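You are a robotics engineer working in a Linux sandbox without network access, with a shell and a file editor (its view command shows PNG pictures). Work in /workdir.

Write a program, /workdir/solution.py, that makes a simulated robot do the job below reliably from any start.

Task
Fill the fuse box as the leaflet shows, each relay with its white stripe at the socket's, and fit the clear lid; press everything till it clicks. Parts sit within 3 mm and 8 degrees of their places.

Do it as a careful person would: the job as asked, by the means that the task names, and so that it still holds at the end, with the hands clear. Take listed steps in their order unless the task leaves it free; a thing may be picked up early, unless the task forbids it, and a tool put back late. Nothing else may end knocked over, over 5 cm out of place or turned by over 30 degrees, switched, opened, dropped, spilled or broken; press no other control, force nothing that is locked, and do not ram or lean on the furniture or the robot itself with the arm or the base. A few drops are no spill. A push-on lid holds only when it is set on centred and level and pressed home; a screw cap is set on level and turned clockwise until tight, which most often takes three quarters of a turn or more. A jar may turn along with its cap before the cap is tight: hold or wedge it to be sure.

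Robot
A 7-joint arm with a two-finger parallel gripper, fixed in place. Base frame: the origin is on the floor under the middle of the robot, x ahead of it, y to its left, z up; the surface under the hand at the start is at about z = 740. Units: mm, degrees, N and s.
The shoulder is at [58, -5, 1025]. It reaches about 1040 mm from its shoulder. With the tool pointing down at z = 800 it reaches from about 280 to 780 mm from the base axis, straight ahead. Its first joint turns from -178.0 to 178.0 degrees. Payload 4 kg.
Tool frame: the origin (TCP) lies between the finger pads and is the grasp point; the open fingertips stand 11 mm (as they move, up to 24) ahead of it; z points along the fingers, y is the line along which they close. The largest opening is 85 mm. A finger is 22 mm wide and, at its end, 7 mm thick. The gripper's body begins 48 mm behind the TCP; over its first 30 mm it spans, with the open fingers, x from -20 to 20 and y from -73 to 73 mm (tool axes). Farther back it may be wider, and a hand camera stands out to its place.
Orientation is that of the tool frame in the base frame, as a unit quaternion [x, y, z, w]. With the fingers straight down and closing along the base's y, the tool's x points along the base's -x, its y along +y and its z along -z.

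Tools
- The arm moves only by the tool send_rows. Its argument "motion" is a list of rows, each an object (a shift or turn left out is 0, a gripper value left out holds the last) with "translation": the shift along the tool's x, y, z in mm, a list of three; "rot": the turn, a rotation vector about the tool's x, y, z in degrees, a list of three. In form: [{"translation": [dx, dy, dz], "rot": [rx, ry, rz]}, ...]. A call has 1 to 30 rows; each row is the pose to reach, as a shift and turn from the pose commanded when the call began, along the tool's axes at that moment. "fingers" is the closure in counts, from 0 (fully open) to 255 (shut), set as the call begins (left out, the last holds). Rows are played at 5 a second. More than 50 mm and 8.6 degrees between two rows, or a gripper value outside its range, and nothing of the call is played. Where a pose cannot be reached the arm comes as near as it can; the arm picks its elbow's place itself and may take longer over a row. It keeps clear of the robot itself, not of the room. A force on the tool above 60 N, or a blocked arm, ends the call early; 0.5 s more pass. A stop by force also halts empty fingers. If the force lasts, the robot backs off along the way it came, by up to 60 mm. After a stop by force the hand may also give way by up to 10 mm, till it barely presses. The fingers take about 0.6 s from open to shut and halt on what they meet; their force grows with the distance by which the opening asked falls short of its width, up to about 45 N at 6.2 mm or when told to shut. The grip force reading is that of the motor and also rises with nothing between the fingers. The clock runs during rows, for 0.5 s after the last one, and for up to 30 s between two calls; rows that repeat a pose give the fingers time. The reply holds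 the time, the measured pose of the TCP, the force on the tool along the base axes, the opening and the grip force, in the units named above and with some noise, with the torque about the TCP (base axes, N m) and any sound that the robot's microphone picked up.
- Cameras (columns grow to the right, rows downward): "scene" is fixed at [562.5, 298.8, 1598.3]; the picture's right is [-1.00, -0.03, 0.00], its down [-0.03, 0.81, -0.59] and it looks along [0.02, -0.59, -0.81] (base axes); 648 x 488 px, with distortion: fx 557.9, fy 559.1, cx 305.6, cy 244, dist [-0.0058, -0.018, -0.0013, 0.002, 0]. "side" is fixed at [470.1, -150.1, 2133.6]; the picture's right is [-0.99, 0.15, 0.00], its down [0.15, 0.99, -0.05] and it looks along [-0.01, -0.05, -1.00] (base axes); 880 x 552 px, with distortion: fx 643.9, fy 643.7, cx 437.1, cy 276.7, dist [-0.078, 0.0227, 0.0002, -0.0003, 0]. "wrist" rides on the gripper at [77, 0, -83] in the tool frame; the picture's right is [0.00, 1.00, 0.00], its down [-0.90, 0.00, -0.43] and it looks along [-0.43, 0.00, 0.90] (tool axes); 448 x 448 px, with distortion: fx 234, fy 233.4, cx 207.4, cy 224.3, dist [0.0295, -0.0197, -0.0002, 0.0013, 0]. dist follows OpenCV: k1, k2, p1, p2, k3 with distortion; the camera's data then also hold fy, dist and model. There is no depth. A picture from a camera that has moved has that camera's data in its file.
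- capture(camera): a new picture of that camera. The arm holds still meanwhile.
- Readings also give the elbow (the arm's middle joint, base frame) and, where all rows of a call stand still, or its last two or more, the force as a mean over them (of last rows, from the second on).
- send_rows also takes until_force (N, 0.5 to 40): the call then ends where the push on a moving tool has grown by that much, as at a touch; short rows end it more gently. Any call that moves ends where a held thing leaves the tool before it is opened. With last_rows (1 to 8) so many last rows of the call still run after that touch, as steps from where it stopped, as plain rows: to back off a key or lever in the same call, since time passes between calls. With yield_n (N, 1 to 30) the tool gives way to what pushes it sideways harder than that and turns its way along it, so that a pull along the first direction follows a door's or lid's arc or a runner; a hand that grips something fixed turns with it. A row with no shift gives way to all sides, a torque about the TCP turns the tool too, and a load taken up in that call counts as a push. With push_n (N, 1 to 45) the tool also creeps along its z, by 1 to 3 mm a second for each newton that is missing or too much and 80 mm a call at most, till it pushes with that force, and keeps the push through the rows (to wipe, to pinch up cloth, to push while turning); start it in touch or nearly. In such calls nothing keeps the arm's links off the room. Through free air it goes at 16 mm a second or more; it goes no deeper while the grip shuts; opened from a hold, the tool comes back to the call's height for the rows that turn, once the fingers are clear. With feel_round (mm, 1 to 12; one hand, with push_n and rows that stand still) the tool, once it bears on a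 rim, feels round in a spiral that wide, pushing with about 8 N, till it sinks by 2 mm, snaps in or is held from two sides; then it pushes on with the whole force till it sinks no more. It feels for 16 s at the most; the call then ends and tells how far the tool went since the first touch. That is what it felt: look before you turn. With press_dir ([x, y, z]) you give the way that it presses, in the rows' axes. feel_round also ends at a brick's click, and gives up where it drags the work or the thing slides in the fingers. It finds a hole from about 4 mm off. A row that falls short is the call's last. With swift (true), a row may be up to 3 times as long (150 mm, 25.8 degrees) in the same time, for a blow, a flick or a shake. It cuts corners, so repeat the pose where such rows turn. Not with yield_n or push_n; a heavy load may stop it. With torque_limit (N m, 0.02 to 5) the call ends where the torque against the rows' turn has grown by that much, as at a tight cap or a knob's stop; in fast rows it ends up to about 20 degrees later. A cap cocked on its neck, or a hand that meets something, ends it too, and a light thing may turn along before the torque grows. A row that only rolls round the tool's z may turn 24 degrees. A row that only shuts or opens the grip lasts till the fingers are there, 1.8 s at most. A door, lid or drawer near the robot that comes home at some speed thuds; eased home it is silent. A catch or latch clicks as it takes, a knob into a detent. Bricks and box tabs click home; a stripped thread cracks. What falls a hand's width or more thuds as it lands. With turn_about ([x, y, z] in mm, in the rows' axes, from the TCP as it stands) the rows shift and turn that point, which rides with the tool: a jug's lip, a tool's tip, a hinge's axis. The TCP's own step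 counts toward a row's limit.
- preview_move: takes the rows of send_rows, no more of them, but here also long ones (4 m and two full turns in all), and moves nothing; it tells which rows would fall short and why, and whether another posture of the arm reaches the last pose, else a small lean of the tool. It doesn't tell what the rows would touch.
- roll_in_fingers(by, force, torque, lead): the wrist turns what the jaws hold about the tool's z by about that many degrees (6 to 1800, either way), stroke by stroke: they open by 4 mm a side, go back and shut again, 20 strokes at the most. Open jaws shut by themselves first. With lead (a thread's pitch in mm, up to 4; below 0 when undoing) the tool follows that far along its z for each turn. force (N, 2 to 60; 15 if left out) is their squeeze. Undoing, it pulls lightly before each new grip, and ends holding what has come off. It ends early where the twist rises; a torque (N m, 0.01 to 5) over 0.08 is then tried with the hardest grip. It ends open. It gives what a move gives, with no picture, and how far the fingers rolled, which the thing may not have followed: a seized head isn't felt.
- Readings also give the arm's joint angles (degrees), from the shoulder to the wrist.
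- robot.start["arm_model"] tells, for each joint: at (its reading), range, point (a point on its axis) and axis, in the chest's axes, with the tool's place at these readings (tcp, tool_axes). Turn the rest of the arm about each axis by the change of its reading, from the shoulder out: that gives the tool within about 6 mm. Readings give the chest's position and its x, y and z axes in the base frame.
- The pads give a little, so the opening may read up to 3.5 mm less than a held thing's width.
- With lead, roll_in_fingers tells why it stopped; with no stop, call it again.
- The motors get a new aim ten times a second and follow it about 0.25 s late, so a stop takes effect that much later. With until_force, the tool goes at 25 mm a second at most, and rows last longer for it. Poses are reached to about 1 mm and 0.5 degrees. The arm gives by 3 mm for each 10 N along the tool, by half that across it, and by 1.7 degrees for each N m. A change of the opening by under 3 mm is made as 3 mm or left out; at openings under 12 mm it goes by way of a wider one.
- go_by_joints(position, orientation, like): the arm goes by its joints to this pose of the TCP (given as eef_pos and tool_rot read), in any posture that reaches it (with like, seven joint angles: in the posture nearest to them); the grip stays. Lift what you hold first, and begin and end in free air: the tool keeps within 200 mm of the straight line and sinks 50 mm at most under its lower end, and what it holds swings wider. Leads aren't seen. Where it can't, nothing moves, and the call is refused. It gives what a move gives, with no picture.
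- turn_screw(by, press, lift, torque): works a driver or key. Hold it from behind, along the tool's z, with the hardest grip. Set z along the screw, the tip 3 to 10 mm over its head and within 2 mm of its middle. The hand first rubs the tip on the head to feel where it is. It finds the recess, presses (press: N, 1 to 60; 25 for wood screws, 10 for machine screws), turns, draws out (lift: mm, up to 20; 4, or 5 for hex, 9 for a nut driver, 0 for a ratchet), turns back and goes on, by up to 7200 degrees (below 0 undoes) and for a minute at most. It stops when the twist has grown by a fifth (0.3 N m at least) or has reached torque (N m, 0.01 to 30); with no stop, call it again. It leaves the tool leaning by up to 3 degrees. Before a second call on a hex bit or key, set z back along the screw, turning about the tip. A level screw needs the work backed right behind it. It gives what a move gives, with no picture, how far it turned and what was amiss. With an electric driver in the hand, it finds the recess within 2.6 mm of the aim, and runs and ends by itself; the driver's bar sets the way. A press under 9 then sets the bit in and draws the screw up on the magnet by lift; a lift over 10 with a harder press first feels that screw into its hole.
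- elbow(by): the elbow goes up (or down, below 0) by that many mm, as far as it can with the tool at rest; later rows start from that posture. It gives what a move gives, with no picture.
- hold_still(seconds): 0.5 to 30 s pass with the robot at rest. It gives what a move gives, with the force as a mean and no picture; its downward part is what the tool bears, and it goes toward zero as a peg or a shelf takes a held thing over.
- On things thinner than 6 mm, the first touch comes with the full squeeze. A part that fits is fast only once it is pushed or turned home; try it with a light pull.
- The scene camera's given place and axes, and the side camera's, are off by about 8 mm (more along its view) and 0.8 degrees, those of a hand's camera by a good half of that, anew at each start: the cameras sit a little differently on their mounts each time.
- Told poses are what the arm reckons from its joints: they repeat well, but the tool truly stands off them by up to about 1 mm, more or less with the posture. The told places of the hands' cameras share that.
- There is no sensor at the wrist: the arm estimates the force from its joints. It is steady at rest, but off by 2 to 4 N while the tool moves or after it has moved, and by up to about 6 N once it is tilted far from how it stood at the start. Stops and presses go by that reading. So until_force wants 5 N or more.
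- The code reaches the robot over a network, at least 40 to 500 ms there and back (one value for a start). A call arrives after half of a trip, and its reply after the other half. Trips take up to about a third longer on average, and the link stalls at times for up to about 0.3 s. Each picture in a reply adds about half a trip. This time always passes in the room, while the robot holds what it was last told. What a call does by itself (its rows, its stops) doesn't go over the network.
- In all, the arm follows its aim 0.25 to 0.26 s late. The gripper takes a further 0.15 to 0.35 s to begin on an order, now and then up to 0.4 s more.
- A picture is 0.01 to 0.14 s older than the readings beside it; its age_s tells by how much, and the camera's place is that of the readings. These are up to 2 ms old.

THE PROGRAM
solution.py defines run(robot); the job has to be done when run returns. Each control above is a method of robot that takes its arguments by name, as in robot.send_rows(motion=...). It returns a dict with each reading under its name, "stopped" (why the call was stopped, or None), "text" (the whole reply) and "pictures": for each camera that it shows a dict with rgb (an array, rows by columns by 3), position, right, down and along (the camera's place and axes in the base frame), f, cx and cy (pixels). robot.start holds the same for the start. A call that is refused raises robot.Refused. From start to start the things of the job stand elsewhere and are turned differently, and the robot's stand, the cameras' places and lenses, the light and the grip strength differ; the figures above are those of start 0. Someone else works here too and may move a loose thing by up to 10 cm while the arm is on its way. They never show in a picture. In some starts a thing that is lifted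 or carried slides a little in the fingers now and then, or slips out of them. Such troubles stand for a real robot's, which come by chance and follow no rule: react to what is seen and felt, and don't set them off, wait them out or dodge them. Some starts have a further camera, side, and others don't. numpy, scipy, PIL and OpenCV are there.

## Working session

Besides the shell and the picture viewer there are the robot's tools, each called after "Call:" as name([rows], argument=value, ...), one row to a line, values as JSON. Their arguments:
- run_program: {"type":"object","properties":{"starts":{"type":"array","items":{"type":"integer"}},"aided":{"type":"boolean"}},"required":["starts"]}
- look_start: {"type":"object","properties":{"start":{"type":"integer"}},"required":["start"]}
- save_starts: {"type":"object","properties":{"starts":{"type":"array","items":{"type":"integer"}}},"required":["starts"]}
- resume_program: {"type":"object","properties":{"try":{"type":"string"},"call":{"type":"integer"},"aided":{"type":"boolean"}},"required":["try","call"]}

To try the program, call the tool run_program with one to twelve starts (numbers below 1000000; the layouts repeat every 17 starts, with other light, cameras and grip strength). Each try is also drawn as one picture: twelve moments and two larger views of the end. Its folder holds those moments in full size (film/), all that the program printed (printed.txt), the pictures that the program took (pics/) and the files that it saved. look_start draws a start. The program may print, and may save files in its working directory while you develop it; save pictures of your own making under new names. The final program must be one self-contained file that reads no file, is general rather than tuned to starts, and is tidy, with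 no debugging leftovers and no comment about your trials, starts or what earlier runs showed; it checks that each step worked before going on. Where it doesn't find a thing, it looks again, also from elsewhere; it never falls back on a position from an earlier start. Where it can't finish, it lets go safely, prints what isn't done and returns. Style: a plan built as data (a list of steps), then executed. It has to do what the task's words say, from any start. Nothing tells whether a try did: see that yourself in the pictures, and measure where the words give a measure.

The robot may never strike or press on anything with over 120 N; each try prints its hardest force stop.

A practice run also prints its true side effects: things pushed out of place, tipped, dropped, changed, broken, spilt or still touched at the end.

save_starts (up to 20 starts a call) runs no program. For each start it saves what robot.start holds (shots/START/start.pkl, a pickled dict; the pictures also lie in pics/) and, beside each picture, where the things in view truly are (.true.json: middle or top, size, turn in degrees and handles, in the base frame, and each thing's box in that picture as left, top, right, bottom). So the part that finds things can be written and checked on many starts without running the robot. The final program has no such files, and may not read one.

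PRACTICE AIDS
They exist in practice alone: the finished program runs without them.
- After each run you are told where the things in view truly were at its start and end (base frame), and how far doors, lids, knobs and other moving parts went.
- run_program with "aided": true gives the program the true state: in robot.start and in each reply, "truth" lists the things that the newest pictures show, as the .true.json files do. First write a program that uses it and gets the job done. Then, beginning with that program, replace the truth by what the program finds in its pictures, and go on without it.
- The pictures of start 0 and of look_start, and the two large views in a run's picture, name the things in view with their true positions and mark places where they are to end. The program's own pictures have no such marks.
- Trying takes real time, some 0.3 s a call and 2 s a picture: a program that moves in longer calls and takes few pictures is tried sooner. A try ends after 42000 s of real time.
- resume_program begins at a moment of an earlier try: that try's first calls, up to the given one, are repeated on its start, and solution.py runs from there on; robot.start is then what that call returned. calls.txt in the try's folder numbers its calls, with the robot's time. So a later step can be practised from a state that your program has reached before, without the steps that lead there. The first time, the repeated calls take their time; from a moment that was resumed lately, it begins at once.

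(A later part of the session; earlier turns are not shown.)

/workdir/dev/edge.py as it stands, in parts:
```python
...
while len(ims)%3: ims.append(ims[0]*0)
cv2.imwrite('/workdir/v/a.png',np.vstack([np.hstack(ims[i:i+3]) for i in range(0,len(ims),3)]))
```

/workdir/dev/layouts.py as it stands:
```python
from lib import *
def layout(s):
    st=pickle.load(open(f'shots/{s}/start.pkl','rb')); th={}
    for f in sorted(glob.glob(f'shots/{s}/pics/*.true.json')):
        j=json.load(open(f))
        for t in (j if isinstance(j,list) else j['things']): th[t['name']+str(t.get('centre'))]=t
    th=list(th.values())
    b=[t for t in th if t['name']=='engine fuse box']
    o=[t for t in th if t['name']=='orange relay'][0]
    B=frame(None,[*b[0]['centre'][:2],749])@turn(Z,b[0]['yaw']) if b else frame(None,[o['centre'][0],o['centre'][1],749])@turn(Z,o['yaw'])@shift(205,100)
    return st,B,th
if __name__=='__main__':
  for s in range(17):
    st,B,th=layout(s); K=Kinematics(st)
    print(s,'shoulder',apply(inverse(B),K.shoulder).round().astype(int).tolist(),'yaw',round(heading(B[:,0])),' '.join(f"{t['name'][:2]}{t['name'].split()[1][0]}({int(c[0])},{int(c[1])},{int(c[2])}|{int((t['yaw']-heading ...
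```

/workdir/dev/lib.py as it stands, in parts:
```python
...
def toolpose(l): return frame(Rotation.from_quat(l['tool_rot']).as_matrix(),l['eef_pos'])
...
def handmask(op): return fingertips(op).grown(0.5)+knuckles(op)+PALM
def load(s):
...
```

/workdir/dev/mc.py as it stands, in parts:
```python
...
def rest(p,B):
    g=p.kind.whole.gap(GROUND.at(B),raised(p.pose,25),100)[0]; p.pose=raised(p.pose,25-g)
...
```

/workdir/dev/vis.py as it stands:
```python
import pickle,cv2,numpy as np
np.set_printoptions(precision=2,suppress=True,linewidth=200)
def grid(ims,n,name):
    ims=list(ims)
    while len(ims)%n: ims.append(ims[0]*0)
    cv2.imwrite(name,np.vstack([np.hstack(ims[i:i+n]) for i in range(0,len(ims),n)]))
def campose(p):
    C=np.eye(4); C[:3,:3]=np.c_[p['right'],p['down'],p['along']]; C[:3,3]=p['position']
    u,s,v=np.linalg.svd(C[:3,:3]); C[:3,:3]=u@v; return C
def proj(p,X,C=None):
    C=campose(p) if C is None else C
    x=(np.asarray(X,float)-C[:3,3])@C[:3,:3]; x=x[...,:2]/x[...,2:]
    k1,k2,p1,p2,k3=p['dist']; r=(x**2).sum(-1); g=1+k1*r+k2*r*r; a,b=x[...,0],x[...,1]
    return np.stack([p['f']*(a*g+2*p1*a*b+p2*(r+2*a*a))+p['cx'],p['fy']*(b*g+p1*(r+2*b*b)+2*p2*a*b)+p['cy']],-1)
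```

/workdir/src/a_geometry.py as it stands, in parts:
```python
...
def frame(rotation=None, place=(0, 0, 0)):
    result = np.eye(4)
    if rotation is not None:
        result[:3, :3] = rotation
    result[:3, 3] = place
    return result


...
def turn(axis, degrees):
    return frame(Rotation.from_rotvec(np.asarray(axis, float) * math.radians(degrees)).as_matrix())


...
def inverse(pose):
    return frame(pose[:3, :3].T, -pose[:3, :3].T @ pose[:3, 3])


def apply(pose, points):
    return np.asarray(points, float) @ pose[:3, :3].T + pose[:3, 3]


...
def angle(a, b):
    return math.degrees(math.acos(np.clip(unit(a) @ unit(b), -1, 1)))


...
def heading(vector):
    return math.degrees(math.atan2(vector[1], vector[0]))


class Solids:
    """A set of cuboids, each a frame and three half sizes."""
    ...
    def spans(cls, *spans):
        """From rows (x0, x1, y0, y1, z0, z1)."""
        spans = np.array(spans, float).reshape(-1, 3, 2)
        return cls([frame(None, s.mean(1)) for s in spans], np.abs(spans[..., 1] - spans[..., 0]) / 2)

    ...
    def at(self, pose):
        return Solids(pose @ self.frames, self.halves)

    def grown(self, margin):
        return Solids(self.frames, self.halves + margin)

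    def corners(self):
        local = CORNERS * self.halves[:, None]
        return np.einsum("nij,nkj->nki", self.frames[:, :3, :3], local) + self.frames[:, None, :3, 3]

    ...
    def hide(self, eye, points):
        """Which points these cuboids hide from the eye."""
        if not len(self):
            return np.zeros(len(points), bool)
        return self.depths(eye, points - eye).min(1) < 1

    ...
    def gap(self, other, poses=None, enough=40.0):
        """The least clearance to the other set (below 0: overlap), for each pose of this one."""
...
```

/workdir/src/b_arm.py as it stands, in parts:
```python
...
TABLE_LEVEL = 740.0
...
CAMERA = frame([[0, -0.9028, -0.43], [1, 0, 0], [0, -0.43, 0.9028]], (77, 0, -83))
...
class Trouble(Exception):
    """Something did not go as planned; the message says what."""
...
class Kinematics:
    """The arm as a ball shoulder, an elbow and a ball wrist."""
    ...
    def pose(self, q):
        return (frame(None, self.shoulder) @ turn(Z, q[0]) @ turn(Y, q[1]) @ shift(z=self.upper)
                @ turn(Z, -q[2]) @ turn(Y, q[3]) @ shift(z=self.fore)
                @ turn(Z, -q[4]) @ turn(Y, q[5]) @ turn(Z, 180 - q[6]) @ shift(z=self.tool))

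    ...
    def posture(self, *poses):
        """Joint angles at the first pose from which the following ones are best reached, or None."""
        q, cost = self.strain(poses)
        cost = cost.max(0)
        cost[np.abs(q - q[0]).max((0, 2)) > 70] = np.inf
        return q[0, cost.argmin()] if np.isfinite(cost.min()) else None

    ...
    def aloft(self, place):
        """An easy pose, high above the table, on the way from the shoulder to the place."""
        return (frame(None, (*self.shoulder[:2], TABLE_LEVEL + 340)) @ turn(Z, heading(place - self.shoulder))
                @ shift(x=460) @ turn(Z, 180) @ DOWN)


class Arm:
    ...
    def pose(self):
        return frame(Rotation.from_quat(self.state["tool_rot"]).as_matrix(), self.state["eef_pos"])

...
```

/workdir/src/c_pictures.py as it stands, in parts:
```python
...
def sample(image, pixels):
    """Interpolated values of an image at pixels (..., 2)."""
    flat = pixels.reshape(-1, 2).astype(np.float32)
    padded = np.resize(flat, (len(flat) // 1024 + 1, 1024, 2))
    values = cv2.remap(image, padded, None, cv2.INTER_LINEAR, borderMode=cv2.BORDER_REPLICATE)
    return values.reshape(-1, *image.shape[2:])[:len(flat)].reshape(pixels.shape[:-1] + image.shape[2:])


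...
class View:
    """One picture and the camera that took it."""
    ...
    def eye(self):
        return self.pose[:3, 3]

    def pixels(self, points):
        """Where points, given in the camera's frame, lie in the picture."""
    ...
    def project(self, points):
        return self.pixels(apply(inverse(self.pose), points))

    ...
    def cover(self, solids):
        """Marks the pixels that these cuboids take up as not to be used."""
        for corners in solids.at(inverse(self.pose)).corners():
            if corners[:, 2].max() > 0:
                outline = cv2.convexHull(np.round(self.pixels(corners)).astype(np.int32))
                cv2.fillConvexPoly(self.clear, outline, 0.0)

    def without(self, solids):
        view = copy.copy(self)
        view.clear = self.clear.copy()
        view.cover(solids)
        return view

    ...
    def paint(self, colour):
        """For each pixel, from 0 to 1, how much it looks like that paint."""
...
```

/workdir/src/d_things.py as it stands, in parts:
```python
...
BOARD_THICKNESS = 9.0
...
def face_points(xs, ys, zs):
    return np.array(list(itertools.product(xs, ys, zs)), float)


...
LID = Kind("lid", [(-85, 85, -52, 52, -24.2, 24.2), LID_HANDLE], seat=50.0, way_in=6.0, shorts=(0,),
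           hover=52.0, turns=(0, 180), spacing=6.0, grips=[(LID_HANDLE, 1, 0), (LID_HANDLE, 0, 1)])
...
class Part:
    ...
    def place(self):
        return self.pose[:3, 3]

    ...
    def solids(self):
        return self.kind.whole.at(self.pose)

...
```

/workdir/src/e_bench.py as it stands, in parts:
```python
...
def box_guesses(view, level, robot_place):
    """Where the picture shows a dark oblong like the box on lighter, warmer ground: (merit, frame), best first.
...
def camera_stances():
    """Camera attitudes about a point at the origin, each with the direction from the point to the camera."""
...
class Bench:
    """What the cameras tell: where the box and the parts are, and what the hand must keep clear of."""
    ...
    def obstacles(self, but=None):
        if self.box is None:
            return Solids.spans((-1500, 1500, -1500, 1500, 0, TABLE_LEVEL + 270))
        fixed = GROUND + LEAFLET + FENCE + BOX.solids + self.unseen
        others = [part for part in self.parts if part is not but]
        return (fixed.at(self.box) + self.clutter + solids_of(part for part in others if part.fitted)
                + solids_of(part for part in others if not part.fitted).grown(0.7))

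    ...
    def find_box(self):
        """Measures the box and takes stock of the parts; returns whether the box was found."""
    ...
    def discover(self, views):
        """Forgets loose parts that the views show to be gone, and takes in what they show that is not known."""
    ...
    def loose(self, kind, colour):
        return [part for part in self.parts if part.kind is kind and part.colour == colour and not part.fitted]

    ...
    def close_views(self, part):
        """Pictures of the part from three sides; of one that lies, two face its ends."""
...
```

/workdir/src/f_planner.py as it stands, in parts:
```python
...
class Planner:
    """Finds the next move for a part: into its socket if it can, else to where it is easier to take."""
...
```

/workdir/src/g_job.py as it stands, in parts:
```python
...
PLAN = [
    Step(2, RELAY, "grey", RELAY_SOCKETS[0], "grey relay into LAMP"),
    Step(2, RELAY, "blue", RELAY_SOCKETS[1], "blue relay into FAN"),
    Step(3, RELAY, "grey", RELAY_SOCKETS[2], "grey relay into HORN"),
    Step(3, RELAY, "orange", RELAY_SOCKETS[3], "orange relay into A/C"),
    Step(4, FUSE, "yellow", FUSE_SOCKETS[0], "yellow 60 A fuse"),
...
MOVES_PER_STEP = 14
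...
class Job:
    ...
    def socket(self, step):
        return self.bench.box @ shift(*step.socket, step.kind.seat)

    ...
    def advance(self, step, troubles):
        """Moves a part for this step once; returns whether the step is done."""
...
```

```bash
cd /workdir; cat > dev/replay.py <<'E'
from lib import *
import faulthandler
def pictures(run):
    d=glob.glob(f'/workdir/runs/{run}*')[0]
    out=[]
    for f in sorted(glob.glob(d+'/pics/*wrist.png'),key=lambda f:int(f.split('/')[-1].split('_')[0])):
        out.append(dict(json.load(open(f[:-3]+'json')),rgb=cv2.imread(f)[...,::-1],name=f.split('/')[-1]))
    return d,out
class Fake:
    pass
def bench_for(run):
    d,P=pictures(run); s=int(d.split('start')[1])
    st=pickle.load(open(f'/workdir/shots/{s%17}/start.pkl','rb'))
    arm=Fake(); arm.kinematics=Kinematics(st); arm.grip=lambda o:None; arm.opening=85.
    b=Bench(None,arm); b.P=P; b.i=1
    first=View(P[1]); off=first.eye-(toolpose(st)@CAMERA)[:3,3]
    if np.linalg.norm(off)>15: off=np.zeros(3)
    def look(pose=None,opening=85.):
        v=View(P[b.i],b.board_tint); v.name=P[b.i]['name']; b.i+=1
        tool=frame(None,-off)@v.pose@inverse(CAMERA); v.pose=tool@b.mount
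        v.cover(handmask(opening).at(tool)); return v
    b.look=look
    return b
def listing(b):
    for i,p in enumerate(b.parts): print(i,p,p.place.round(0),apply(inverse(b.box),p.place).round(1),f'tilt {angle(p.pose[:3,2],Z):.0f}',p.fitted)
def candidates(b):
    b.look(); v=b.look()
    yield from (box for _,box in box_guesses(v,TABLE_LEVEL+BOARD_THICKNESS,b.arm.kinematics.shoulder)[:1])
if __name__=='__main__':
    faulthandler.dump_traceback_later(120,exit=True)
    b=bench_for(sys.argv[1]); b.box_candidates=lambda:candidates(b)
    lp=largest_patch
    def largest_patch(views,colour,box):
        r=lp(views,colour,box)
        if r: print(f'{time.process_time():.1f}',colour,f'{r[0]:.0f}',apply(inverse(box),r[1]).round(),r[2].name,flush=True)
        return r
    print(b.find_box(),b.i,time.process_time()); listing(b); print(b.clutter.frames[:,:3,3],b.clutter.halves)
E
cd dev; timeout 200 python replay.py 048_start63 2>&1 | tail -70
```

```text
True 20 31.871276989
0 red fuse [ 479. -571.  755.] [146.   83.1   5.4] tilt 90 False
1 pink fuse [ 330. -563.  755.] [245.9 -27.8   5.5] tilt 90 False
2 pink fuse [ 343. -456.  755.] [161.1 -93.9   5.7] tilt 90 False
3 green fuse [ 308. -592.  755.] [282.2 -23.    5.6] tilt 90 False
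4 green fuse [ 356. -500.  754.] [183.2 -53.9   5.3] tilt 90 False
5 yellow fuse [ 294. -533.  761.] [250.2 -74.7  11.8] tilt 0 False
6 blue relay [ 449. -206.  754.] [ -91.2 -196.6    4.7] tilt 90 False
7 blue fuse [ 211. -540.  755.] [ 313.7 -128.7    5.8] tilt 90 False
8 orange relay [ 598. -193.  772.] [-205.1 -100.3   23. ] tilt 0 False
9 lid [ 721. -249.  773.] [-253.1   26.1   23.7] tilt 0 False
10 grey relay [ 651. -101.  763.] [-307.4 -128.    13.7] tilt 90 False
11 grey relay [ 640. -151.  772.] [-265.1 -100.4   23. ] tilt 0 False
12 grey fuse [ 386. -554.  761.] [199.9   5.2  11.5] tilt 0 False
[] []
```

```bash
cd /workdir; for s in 56 57 58 59 60 61 62 63 64 65 66 67; do echo $s $(stat -c %y runs/048_start$s/solution.py | cut -c12-19) first $(ls -tr --time-style=full-iso -l runs/048_start$s/pics | sed -n 2p | awk '{print substr($7,1,8)}') last $(ls -t --time-style=full-iso -l runs/048_start$s/pics | sed -n 2p | awk '{print substr($7,1,8)}') film $(stat -c %y runs/048_start$s/film.png | cut -c12-19); done; ls -l --time-style=full-iso runs/048_start63 runs/048_start63/pics | cut -c30- | tail -12; nproc; free -g
```

```text
56 14:23:50 first 00:00:00 last 00:00:00 film 00:00:00
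57 14:23:41 first 00:00:00 last 00:00:00 film 00:00:00
58 14:23:40 first 00:00:00 last 00:00:00 film 00:00:00
59 14:23:49 first 00:00:00 last 00:00:00 film 00:00:00
60 14:23:59 first 00:00:00 last 00:00:00 film 00:00:00
61 14:23:41 first 00:00:00 last 00:00:00 film 00:00:00
62 14:23:50 first 00:00:00 last 00:00:00 film 00:00:00
63 14:24:00 first 00:00:00 last 00:00:00 film 00:00:00
64 14:23:58 first 00:00:00 last 00:00:00 film 00:00:00
65 14:23:57 first 00:00:00 last 00:00:00 film 00:00:00
66 14:23:40 first 00:00:00 last 00:00:00 film 00:00:00
67 14:23:50 first 00:00:00 last 00:00:00 film 00:00:00
77 1970-01-01 00:00:00.000000000 +0000 043_wrist.json
32 1970-01-01 00:00:00.000000000 +0000 043_wrist.png
76 1970-01-01 00:00:00.000000000 +0000 045_wrist.json
72 1970-01-01 00:00:00.000000000 +0000 045_wrist.png
74 1970-01-01 00:00:00.000000000 +0000 048_wrist.json
83 1970-01-01 00:00:00.000000000 +0000 048_wrist.png
77 1970-01-01 00:00:00.000000000 +0000 050_wrist.json
49 1970-01-01 00:00:00.000000000 +0000 050_wrist.png
77 1970-01-01 00:00:00.000000000 +0000 052_wrist.json
43 1970-01-01 00:00:00.000000000 +0000 052_wrist.png
80 1970-01-01 00:00:00.000000000 +0000 055_wrist.json
75 1970-01-01 00:00:00.000000000 +0000 055_wrist.png
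2
               total        used        free      shared  buff/cache   available
Mem:               3           0           3           0           0           3
Swap:              0           0           0
```

```bash
cd /workdir/dev; cat /sys/fs/cgroup/memory.max /sys/fs/cgroup/memory.peak /sys/fs/cgroup/memory.events 2>/dev/null; dmesg 2>/dev/null | tail -5; cat > r63.py <<'E'
import lib, resource, faulthandler
from replay import *
faulthandler.dump_traceback_later(400,exit=True)
def rss(): return resource.getrusage(resource.RUSAGE_SELF).ru_maxrss//1024
print('rss',rss())
b=bench_for(sys.argv[1]); b.box_candidates=lambda:candidates(b)
print('rss',rss())
lp=lib.largest_patch
def largest_patch(views,colour,box):
    r=lp(views,colour,box)
    if r: print(f'{time.process_time():.1f}',colour,f'{r[0]:.0f}',apply(inverse(box),r[1]).round(),r[2].name,'rss',rss(),flush=True)
    return r
lib.largest_patch=largest_patch
print(b.find_box(),b.i,time.process_time(),rss())
pl=Planner(b); print(rss())
E
timeout 500 python r63.py 048_start63 2>&1 | tail -70
```

```text
rss 81
rss 102
7.9 red 836 [-493.  -61.   10.] 036_wrist.png rss 205
8.8 red 416 [144.  82.  10.] 016_wrist.png rss 218
9.4 red 290 [-459.   68.   10.] 052_wrist.png rss 225
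10.1 pink 443 [247. -30.  10.] 043_wrist.png rss 233
10.7 pink 419 [161. -95.  10.] 041_wrist.png rss 243
11.4 green 402 [281. -25.  10.] 041_wrist.png rss 252
12.0 green 370 [185. -56.  10.] 043_wrist.png rss 260
12.7 yellow 247 [247. -76.  10.] 038_wrist.png rss 272
13.5 blue 785 [ -91. -196.   10.] 014_wrist.png rss 288
15.4 blue 393 [ 313. -129.   10.] 041_wrist.png rss 299
17.5 orange 977 [-214. -102.   10.] 050_wrist.png rss 316
18.2 grey 20878 [-264.   32.   10.] 052_wrist.png rss 323
19.5 grey 2003 [-296. -115.   10.] 011_wrist.png rss 343
26.3 grey 1100 [-272.  -94.   10.] 036_wrist.png rss 399
27.9 grey 192 [201.   6.  10.] 048_wrist.png rss 399
True 20 30.113578222 399
399
```

View /workdir/runs/048_start64/film.png

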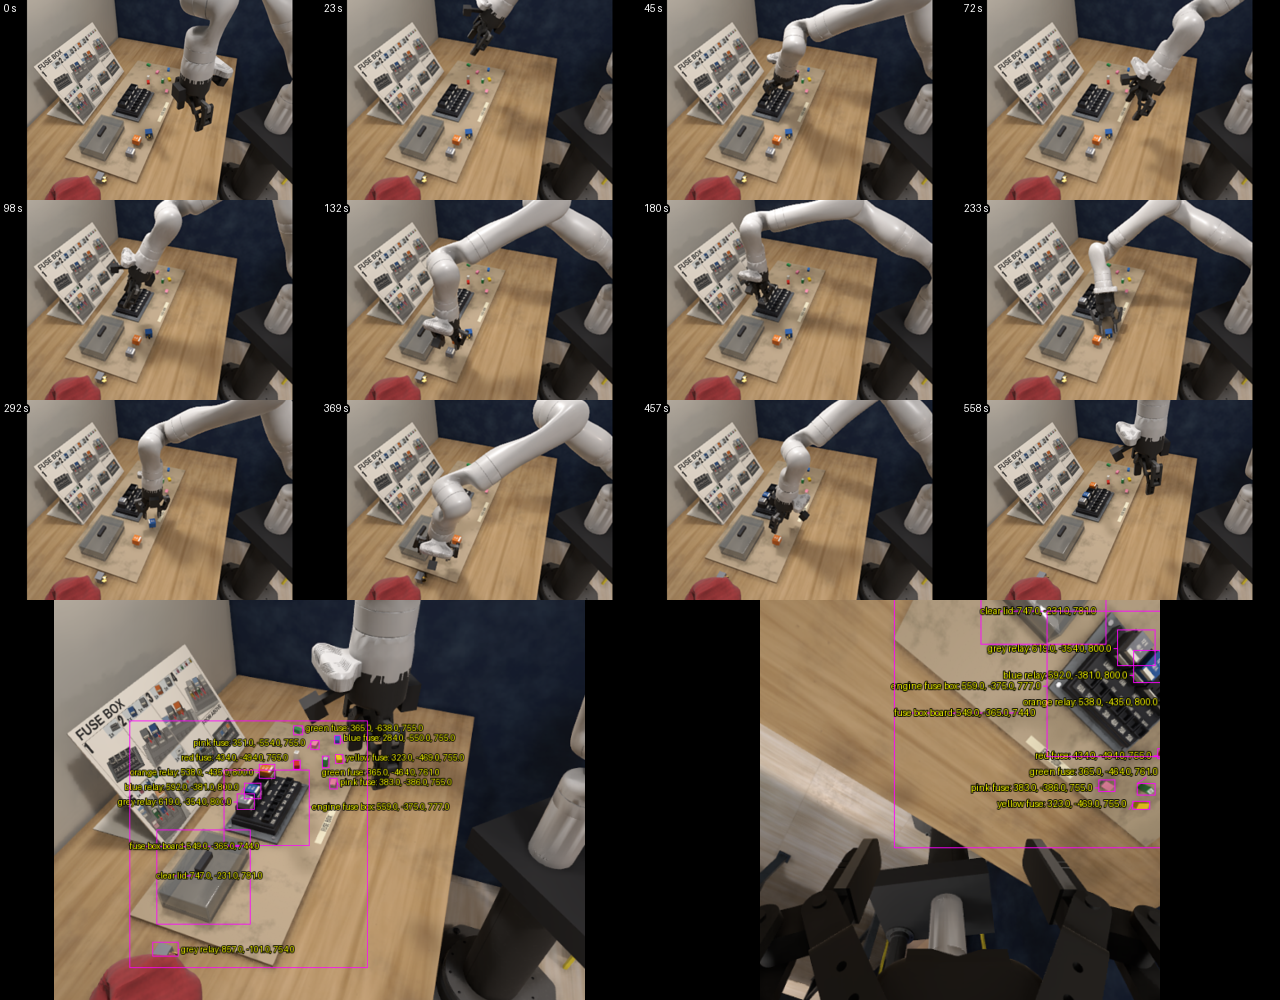

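```bash
cd /workdir/dev; cat > r64.py <<'E'
from replay import *
d,P=pictures('048_start64')
print(len(P))
ims=[]
t=np.array([857,-101,754.])
for i,p in enumerate(P):
    v=View(p)
    if i>=len(P)-44: print(i,p['name'],v.eye.round(),v.project(t).round(),f'{np.linalg.norm(v.eye-t):.0f} {angle(v.eye-t,Z):.0f} az {heading(v.eye-t):.0f}')
for i in range(len(P)-6,len(P)):
    im=P[i]['rgb'][...,::-1].copy(); cv2.putText(im,str(i),(5,20),0,.7,(0,255,255),2); ims.append(im)
grid(ims,3,'/workdir/v/a.png')
E
python r64.py
```

```text
62
18 065_wrist.png [ 665. -244. 1043.] [ 43. 119.] 376 40 az -143
19 067_wrist.png [ 787. -126. 1043.] [178. 170.] 298 14 az -160
20 070_wrist.png [725. -36. 888.] [394. -68.] 199 48 az 154
21 072_wrist.png [586. -84. 888.] [420. 195.] 303 64 az 176
22 076_wrist.png [ 689. -216.  886.] [-57. -40.] 243 57 az -146
23 080_wrist.png [728. -62. 942.] [404.   4.] 231 36 az 163
24 096_wrist.png [ 672. -299.  951.] [172. -77.] 335 54 az -133
25 113_wrist.png [ 675. -300.  978.] [188. -77.] 351 50 az -132
26 118_wrist.png [ 555. -273.  877.] [-54. -42.] 369 71 az -150
27 123_wrist.png [ 486. -143.  878.] [510. 293.] 393 72 az -174
28 126_wrist.png [596. -81. 878.] [511. 248.] 290 65 az 176
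29 131_wrist.png [ 570. -194.  949.] [456. 132.] 359 57 az -162
30 143_wrist.png [573. -92. 830.] [476. -42.] 294 75 az 178
31 151_wrist.png [ 619. -157.  889.] [476. -42.] 279 61 az -167
32 153_wrist.png [ 452. -180.  887.] [511. 277.] 434 72 az -169
33 158_wrist.png [ 521. -312.  886.] [ 45. -69.] 418 72 az -148
34 162_wrist.png [ 522. -286.  941.] [-17. 359.] 427 64 az -151
35 178_wrist.png [ 645. -325.  952.] [172. -77.] 367 57 az -133
36 192_wrist.png [ 646. -328.  974.] [180. -77.] 380 55 az -133
37 196_wrist.png [ 812. -144.  887.] [279.   3.] 147 25 az -136
38 198_wrist.png [ 724. -140.  867.] [35. 64.] 179 51 az -164
39 203_wrist.png [730. -17. 870.] [337. 178.] 191 53 az 147
40 209_wrist.png [ 839. -111.  937.] [181. 171.] 184 6 az -152
41 212_wrist.png [ 810. -145.  887.] [152. 138.] 148 26 az -136
42 214_wrist.png [ 723. -140.  867.] [30. 61.] 179 51 az -164
43 219_wrist.png [730. -18. 870.] [338. 177.] 191 53 az 147
44 221_wrist.png [875. -85. 900.] [196. 225.] 148 9 az 42
45 223_wrist.png [874. -86. 906.] [193. 223.] 153 8 az 40
46 225_wrist.png [884. -99. 900.] [195. 224.] 148 11 az 3
47 229_wrist.png [884. -99. 900.] [196. 224.] 148 10 az 5
48 232_wrist.png [ 884. -100.  900.] [195. 223.] 149 10 az 3
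49 236_wrist.png [684. -77. 888.] [476. -42.] 220 52 az 172
50 239_wrist.png [ 544. -125.  886.] [489. 278.] 341 67 az -176
51 244_wrist.png [ 648. -256.  885.] [ 48. -41.] 291 63 az -143
52 247_wrist.png [ 687. -212.  941.] [-84.  46.] 276 47 az -147
53 258_wrist.png [ 591. -488.  951.] [-93. 217.] 509 67 az -125
54 270_wrist.png [ 594. -489.  972.] [-93. 204.] 517 65 az -124
55 274_wrist.png [874. -85. 901.] [196. 224.] 149 9 az 43
56 276_wrist.png [873. -87. 901.] [194. 221.] 149 8 az 41
57 278_wrist.png [873. -86. 901.] [195. 222.] 149 8 az 42
58 281_wrist.png [873. -86. 901.] [195. 222.] 149 8 az 44
59 283_wrist.png [875. -87. 901.] [192. 224.] 148 9 az 38
60 285_wrist.png [873. -86. 901.] [195. 222.] 149 8 az 42
61 287_wrist.png [874. -86. 906.] [192. 220.] 153 8 az 41
```

```bash
cd /workdir/dev; cat > r64b.py <<'E'
from replay import *
b=bench_for('048_start64'); b.box_candidates=lambda:candidates(b)
print(b.find_box(),b.i); listing(b)
def clutter():
    for f,h in zip(b.clutter.frames,b.clutter.halves):
        c=apply(inverse(b.box),f[:3,3]); print('clutter',(c-h).round(),(c+h).round())
clutter()
ims=[]
for first in (37,41):
    b.i=first; views=[b.look() for _ in range(3)]
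    b.discover(views); clutter(); listing(b) if first==41 else None
    for v in views:
        im=v.rgb[...,::-1].astype(np.uint8).copy()
        m=(v.without(b.clutter).clear<v.clear); im[m]=im[m]*0.6+np.array([0,90,0]); ims.append(im)
grid(ims,3,'/workdir/v/a.png')
pickle.dump((b.box,b.mount,b.board_tint,b.clutter.frames,b.clutter.halves,[(p.kind.name,p.colour,p.pose) for p in b.parts]),open('s64.pkl','wb'))
E
python r64b.py
```

```text
True 20
0 red fuse [ 433. -492.  754.] [171.9  -4.7   5.8] tilt 90 False
1 pink fuse [ 350. -552.  754.] [272.9 -20.8   5.9] tilt 90 False
2 pink fuse [ 383. -385.  754.] [ 131.7 -116.4    6.1] tilt 90 False
3 green fuse [ 364. -636.  754.] [323.2  48.1   5.9] tilt 90 False
4 green fuse [ 364. -463.  760.] [200.4 -74.7  12.2] tilt 0 False
5 yellow fuse [ 322. -468.  754.] [ 233.  -100.3    5.9] tilt 90 False
6 blue relay [ 574. -177.  762.] [-150.6 -127.7   14.2] tilt 90 False
7 blue fuse [ 283. -549.  754.] [318.2 -70.5   5.9] tilt 90 False
8 orange relay [ 632. -158.  772.] [-204.8  -99.9   23.4] tilt 0 False
9 lid [ 746. -230.  772.] [-234.5   30.7   23.9] tilt 0 False
10 grey relay [ 675. -116.  771.] [-264.6  -99.8   23.1] tilt 0 False
11 grey relay [803. -78. 753.] [-382.3  -36.1    4.6] tilt 90 False
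12 grey fuse [ 420. -519.  760.] [200.    5.2  11.7] tilt 0 False
clutter [-577. -100.   -9.] [-441.   78.  110.]
0 red fuse [ 433. -492.  754.] [171.9  -4.7   5.8] tilt 90 False
1 pink fuse [ 350. -552.  754.] [272.9 -20.8   5.9] tilt 90 False
2 pink fuse [ 383. -385.  754.] [ 131.7 -116.4    6.1] tilt 90 False
3 green fuse [ 364. -636.  754.] [323.2  48.1   5.9] tilt 90 False
4 green fuse [ 364. -463.  760.] [200.4 -74.7  12.2] tilt 0 False
5 yellow fuse [ 322. -468.  754.] [ 233.  -100.3    5.9] tilt 90 False
6 blue relay [ 574. -177.  762.] [-150.6 -127.7   14.2] tilt 90 False
7 blue fuse [ 283. -549.  754.] [318.2 -70.5   5.9] tilt 90 False
8 orange relay [ 632. -158.  772.] [-204.8  -99.9   23.4] tilt 0 False
9 lid [ 746. -230.  772.] [-234.5   30.7   23.9] tilt 0 False
10 grey fuse [ 420. -519.  760.] [200.    5.2  11.7] tilt 0 False
11 grey relay [ 860. -104.  753.] [-404.1   22.     4.6] tilt 90 False
```

View /workdir/v/a.png

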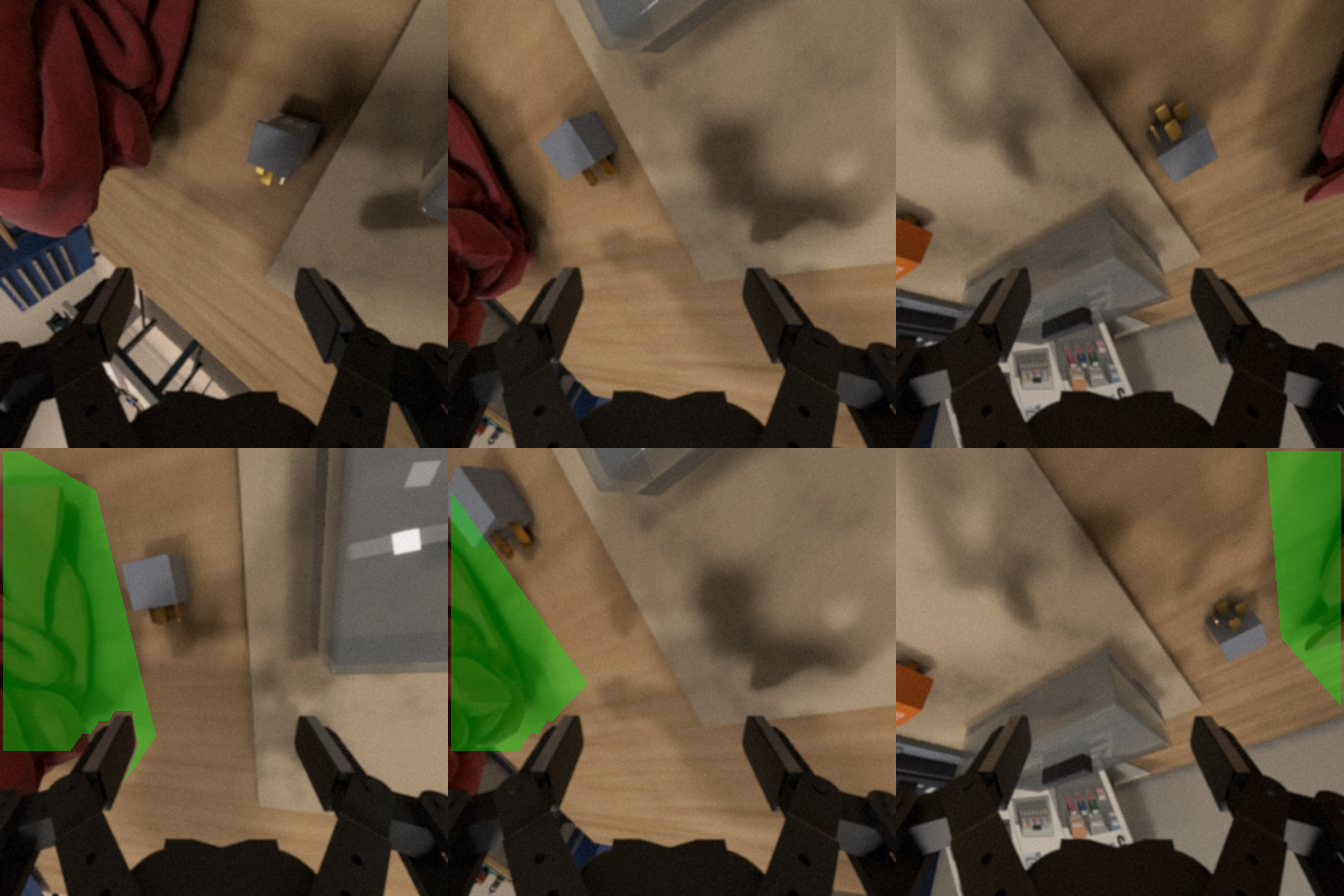

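```bash
cd /workdir; cat dev/mc.py; grep -H clutter runs/0[34]*/trace.txt | cut -c1-120 | head -30; grep -l "t-shirt" shots/*/pics/*.true.json | cut -d/ -f2 | sort -un | tr '\n' ' '; python - <<'E'
import json,glob,collections
c=collections.Counter()
for f in glob.glob('/workdir/shots/*/pics/*.true.json'):
    d=json.load(open(f)); L=d if isinstance(d,list) else d.get('things',d)
    for t in L: c[t['name']]+=1
print(c)
E
```

```text
# planner-level Monte Carlo: one part displaced or dropped, its step played with stubs
from plan_test import truthpart
from layouts import *
import plan_test, io
class FakeArm: clicks=0
PL=[None]
def world(s):
    st,B,th=layout(s); arm=FakeArm(); arm.kinematics=Kinematics(st)
    b=Bench.__new__(Bench); b.arm=arm; b.box=B; b.clutter=Solids(); b.unseen=Solids(); b.inspect=lambda p:None
    b.parts=[truthpart(t,B) for t in th if 'box' not in t['name'] and 'white' not in t['name'] and 'size' in t]+[Part(FUSE,'grey',B@shift(200,5,12))]
    if PL[0] is None: PL[0]=Planner(b)
    pl=PL[0]; pl.bench=b; pl.kinematics=arm.kinematics
    j=Job.__new__(Job); j.arm=arm; j.bench=b; j.planner=pl; j.hold=None; j.log=[]
    def pick(p,m): j.cur=p; j.log.append(f"{p}[{m.cost:.0f} {angle((p.pose@m.grasp)[:3,2],-Z):.0f}>{angle((m.goal@m.grasp)[:3,2],-Z):.0f} @{apply(inverse(B),m.goal[:3,3]).round()[:2]} up{m.goal[2,2]:.0f}]")
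    def put(goal,op): j.cur.earlier_poses+=(j.cur.pose,); j.cur.pose=goal
    def fin(p,h,c): p.pose,p.fitted=h,True
    j.pick,j.put_down,j.insert,j.finish=pick,put,lambda m:None,fin
    return j
def rest(p,B):
    g=p.kind.whole.gap(GROUND.at(B),raised(p.pose,25),100)[0]; p.pose=raised(p.pose,25-g)
def case(seed):
    r=np.random.default_rng(seed); s=seed%17; j=world(s); b=j.bench; B=b.box
    k=r.choice(12,p=np.r_[[2]*4,[1]*7,2]/17)
    for st in PLAN[:k]:
        p=max(b.loose(st.kind,st.colour),key=lambda p:200*p.pose[2,2]-np.linalg.norm(p.place-j.arm.kinematics.shoulder)); p.pose=j.socket(st); p.fitted=True
    st=PLAN[k]; c=b.loose(st.kind,st.colour); p=c[r.integers(len(c))]
    for o in c:
        if o is not p: o.colour='x'+o.colour
    drop=r.random()<0.6 and p.kind is not LID; old=p.pose
    for _ in range(1000):
        a=r.uniform(0,360)
        if drop:
            base=[old[:3,3],apply(B,(r.uniform(-150,150),-125,0)),B[:3,3]][r.integers(3)]
            at=(Planner.LYING+Planner.UPRIGHT+Planner.OVERTURNED)[r.integers(6)]
            p.pose=frame(None,(*(base[:2]+turn(Z,a)[:2,0]*r.exponential(60)),765))@turn(Z,r.uniform(0,360))@at
        else: p.pose=frame(None,turn(Z,a)[:3,0]*r.uniform(40,100))@old
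        rest(p,B); x,y,_=apply(inverse(B),p.place)
        edge=min(abs(abs(x)-355) if -175<y<145 else 99,abs(y+160) if abs(x)<370 else 99,abs(y-130) if abs(x)<370 else 99)
        if p.solids.gap(b.obstacles(but=p)[2:])[0]>(0.5 if drop else 4) and (edge>4 or p.kind is LID) and -410<y and x>-430: break
    where=apply(inverse(B),p.place).round(); up=p.pose[2,2]; ok=False
    try:
        for _ in range(MOVES_PER_STEP):
            if j.advance(st,0): ok=True; break
    except Trouble as e: j.log.append(str(e))
    return ok,f"{seed} L{s} {'drop' if drop else 'move'} {p} {where} up{up:.0f} r{np.linalg.norm((apply(B,where)-j.arm.kinematics.shoulder)[:2]):.0f}",j
if __name__=='__main__':
    bad=0; a,z=map(int,sys.argv[1:3])
    for seed in range(a,z):
        ok,t,j=case(seed); bad+=not ok
        if not ok or len(j.log)>4: print('ok' if ok else 'FAIL',t,len(j.log),j.log[-2:],flush=True)
    print('bad',bad,'of',z-a)
runs/030_start25/trace.txt:[59] clutter (-522.6,-24.5,50.5) (74.6,94.1,59.5)
runs/030_start26/trace.txt:[74] clutter (-520.4,-24.6,50.5) (73.9,93.7,59.5)
runs/030_start28/trace.txt:[73] clutter (-525.5,-24.7,50.5) (79.5,94.0,59.5)
runs/040_start34/trace.txt:[61] clutter (-522.7,-24.3,50.5) (76.0,94.1,59.5)
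runs/046_start42/trace.txt:[79] clutter (-523.7,-24.7,50.5) (78.5,94.0,59.5)
runs/046_start43/trace.txt:[84] clutter (-521.9,-24.6,50.5) (72.7,94.2,59.5)
runs/046_start45/trace.txt:[67] clutter (-524.9,-26.4,50.5) (77.2,91.7,59.5)
runs/046_start51/trace.txt:[63] clutter (-526.0,-25.2,50.5) (78.6,93.8,59.5)
runs/046_start52/trace.txt:[69] clutter (-524.6,-25.1,50.5) (76.8,93.9,59.5)
runs/047_start48/trace.txt:[76] clutter (-522.0,-22.6,50.5) (72.6,93.9,59.5)
runs/047_start68/trace.txt:[73] clutter (-521.8,-25.1,50.5) (74.6,93.9,59.5)
Counter({'grey relay': 102, 'green fuse': 102, 'pink fuse': 102, 'blue relay': 51, 'orange relay': 51, 'yellow fuse': 51, 'red fuse': 51, 'blue fuse': 51, 'clear lid': 51, 'engine fuse box': 30, 'fuse box board': 27, 'white fuse': 24})
```

```bash
cd /workdir/dev; cat > mc2.py <<'E'
# Monte Carlo with the T-shirt and the real choice of close views
import mc, lib
from mc import *
ST=camera_stances()
def world(s):
    j=_w(s); b=j.bench; b.stances=ST; b.mount=CAMERA
    b.clutter=Solids.spans((-598,-445,-118,72,-9,110)).at(b.box)
    b.arm.grip=lambda o:None; b.arm.joints=b.arm.kinematics.posture(b.arm.kinematics.aloft(b.box[:3,3]))
    b.look=lambda pose:pose@CAMERA
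    j.views=[]
    def inspect(p):
        v=b.close_views(p); ob=b.obstacles(but=p)
        free=[c for c in v if ob.hide(c[:3,3],p.solids[0].grown(-2).corners()[0]).mean()<0.6]
        j.views.append((len(v),len(free),[int(np.linalg.norm(c[:3,3]-p.place).round()) for c in v]))
        if len(v)<2: raise Trouble(f'{len(v)} views')
    b.inspect=inspect
    return j
_w=mc.world; mc.world=world
def near_shirt(seed):
    r=np.random.default_rng(seed); s=seed%17; j=world(s); b=j.bench; B=b.box
    k=[2,2,2,11][r.integers(4)]
    for st in PLAN[:k]:
        p=max(b.loose(st.kind,st.colour),key=lambda p:200*p.pose[2,2]-np.linalg.norm(p.place-j.arm.kinematics.shoulder)); p.pose=j.socket(st); p.fitted=True
    st=PLAN[k]; p=b.loose(st.kind,st.colour)[0]; old=p.pose
    for _ in range(1000):
        p.pose=frame(None,turn(Z,r.uniform(0,360))[:3,0]*r.uniform(40,100))@old
        rest(p,B); x,y,_=apply(inverse(B),p.place)
        edge=min(abs(abs(x)-355) if -175<y<145 else 99,abs(y+160) if abs(x)<370 else 99,abs(y-130) if abs(x)<370 else 99)
        ob=b.obstacles(but=p); cl=b.clutter; b.clutter=cl.grown(-10); ob=b.obstacles(but=p); b.clutter=cl
        if p.solids.gap(ob[2:])[0]>4 and (edge>4 or p.kind is LID) and x<apply(inverse(B),old[:3,3])[0]+20: break
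    where=apply(inverse(B),p.place).round(); up=p.pose[2,2]; ok=False
    try:
        for _ in range(MOVES_PER_STEP):
            if j.advance(st,0): ok=True; break
    except Trouble as e: j.log.append(str(e))
    return ok,f"{seed} L{s} {p} {where} up{up:.0f} gap {p.solids.gap(b.clutter,enough=99)[0]:.0f} r{np.linalg.norm((apply(B,where)-j.arm.kinematics.shoulder)[:2]):.0f}",j
if __name__=='__main__':
    bad=0; a,z=map(int,sys.argv[2:4]); f={'all':case,'shirt':near_shirt}[sys.argv[1]]
    for seed in range(a,z):
        ok,t,j=f(seed); bad+=not ok
        if not ok or len(j.log)>4 or min(v[1] for v in j.views)<3: print('ok' if ok else 'FAIL',t,len(j.log),j.log[-2:] if not ok else '',j.views[:2],flush=True)
    print('bad',bad,'of',z-a)
E
cd /workdir; (timeout 550 python dev/mc2.py shirt 0 60 > /tmp/a.txt 2>&1 & timeout 550 python dev/mc2.py shirt 60 120 > /tmp/b.txt 2>&1; wait); cat /tmp/a.txt /tmp/b.txt | cut -c1-220
```

```text
FAIL 8 L8 grey relay [-417.  -33.    5.] up0 gap 6 r842 2 ['lid[14 25>25 @[-150. -235.] up1]', 'there is no way to grip it'] [(2, 2, [155, 155]), (3, 3, [230, 230, 230])]
FAIL 19 L2 grey relay [-403.  -39.    6.] up0 gap 16 r830 2 ['lid[14 25>25 @[-150. -235.] up1]', 'there is no way to grip it'] [(2, 2, [155, 155]), (3, 3, [230, 230, 230])]
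FAIL 25 L8 grey relay [-416.  -40.    5.] up0 gap 6 r836 2 ['lid[14 25>25 @[-150. -235.] up1]', 'there is no way to grip it'] [(2, 2, [155, 155]), (3, 3, [230, 230, 230])]
ok 42 L8 grey relay [-404.   -3.    5.] up0 gap 99 r854 4  [(2, 2, [155, 155]), (3, 3, [230, 230, 230])]
bad 3 of 60
FAIL 81 L13 grey relay [-428.    2.    6.] up0 gap 3 r807 1 ['1 views'] [(1, 1, [155])]
bad 1 of 60
```

```bash
cd /workdir/dev; cat > hull.py <<'E'
from replay import *
box,mount,tnt,*_=pickle.load(open('s64.pkl','rb'))
b=bench_for('048_start64'); b.mount,b.board_tint,b.box=mount,tnt,box
xs,ys,zs=np.arange(-620,-400,5),np.arange(-150,121,5),np.arange(-5,130,5)
pts=apply(box,face_points(xs,ys,zs)); free=np.zeros(len(pts)); n=0
while b.i<len(b.P):
    v=b.look(); red=cv2.morphologyEx(np.maximum(v.paint('red'),(v.rgb.max(-1)<35).astype(np.float32)),cv2.MORPH_CLOSE,np.ones((5,5),np.uint8))
    loc=apply(inverse(v.pose),pts); px=v.pixels(loc)
    free+=(loc[:,2]>30)*(np.abs(loc[:,:2]).max(1)<1.2*loc[:,2])*(sample(v.clear,px)>0.99)*(sample(red,px)<0.3)
occ=(free<1).reshape(len(xs),len(ys),len(zs))
for k,z in enumerate(zs):
    o=occ[:,:,k]
    if o.any(): print(z,'x max',xs[o.any(1)].max(),'by y',[int(xs[o[:,j]].max()) if o[:,j].any() else 0 for j in range(6,48,5)])
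print(ys[6:48:5])
E
python hull.py
```

```text
-5 x max -460 by y [0, -525, -495, -485, -480, -470, -465, -465, -470]
0 x max -460 by y [0, -515, -490, -485, -475, -465, -465, -460, -465]
5 x max -455 by y [0, -515, -490, -480, -475, -465, -465, -460, -460]
10 x max -450 by y [0, -510, -490, -480, -470, -465, -465, -460, -465]
15 x max -450 by y [0, -505, -485, -485, -470, -460, -460, -455, -475]
20 x max -450 by y [0, -500, -485, -480, -470, -460, -460, -455, -490]
25 x max -455 by y [0, -495, -480, -475, -470, -460, -460, -455, -495]
30 x max -455 by y [0, -495, -475, -470, -465, -460, -460, -460, 0]
35 x max -455 by y [0, -500, -470, -470, -465, -455, -460, -455, 0]
40 x max -450 by y [-530, -505, -465, -465, -465, -455, -455, -455, 0]
45 x max -450 by y [-525, -505, -460, -460, -465, -455, -455, -450, -620]
50 x max -445 by y [-525, -505, -460, -455, -465, -455, -455, -445, -610]
55 x max -445 by y [-515, -500, -465, -455, -465, -455, -455, -445, -600]
60 x max -445 by y [-510, -505, -470, -450, -465, -455, -455, -445, -595]
65 x max -445 by y [-505, -495, -470, -450, -465, -455, -455, -445, -585]
70 x max -445 by y [-495, -485, -470, -450, -460, -455, -450, -460, -575]
75 x max -445 by y [-500, -480, -465, -445, -460, -450, -450, -470, -570]
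80 x max -440 by y [-500, -475, -465, -440, -455, -450, -450, -480, -560]
85 x max -440 by y [-495, -470, -455, -440, -450, -450, -445, -480, -555]
90 x max -440 by y [-490, -465, -450, -440, -450, -450, -445, -580, -545]
95 x max -435 by y [-490, -465, -450, -435, -445, -450, -445, -575, -535]
100 x max -435 by y [-485, -465, -445, -435, -445, -450, -445, -565, -530]
105 x max -430 by y [-490, -460, -445, -430, -445, -450, -440, -555, -520]
110 x max -430 by y [-485, -460, -440, -430, -440, -445, -440, -550, -510]
115 x max -425 by y [-515, -460, -440, -425, -430, -445, -440, -540, -505]
120 x max -420 by y [-505, -485, -440, -425, -420, -440, -435, -530, -495]
125 x max -420 by y [-505, -475, -455, -425, -420, -440, -440, -525, -490]
[-120  -95  -70  -45  -20    5   30   55   80]
```

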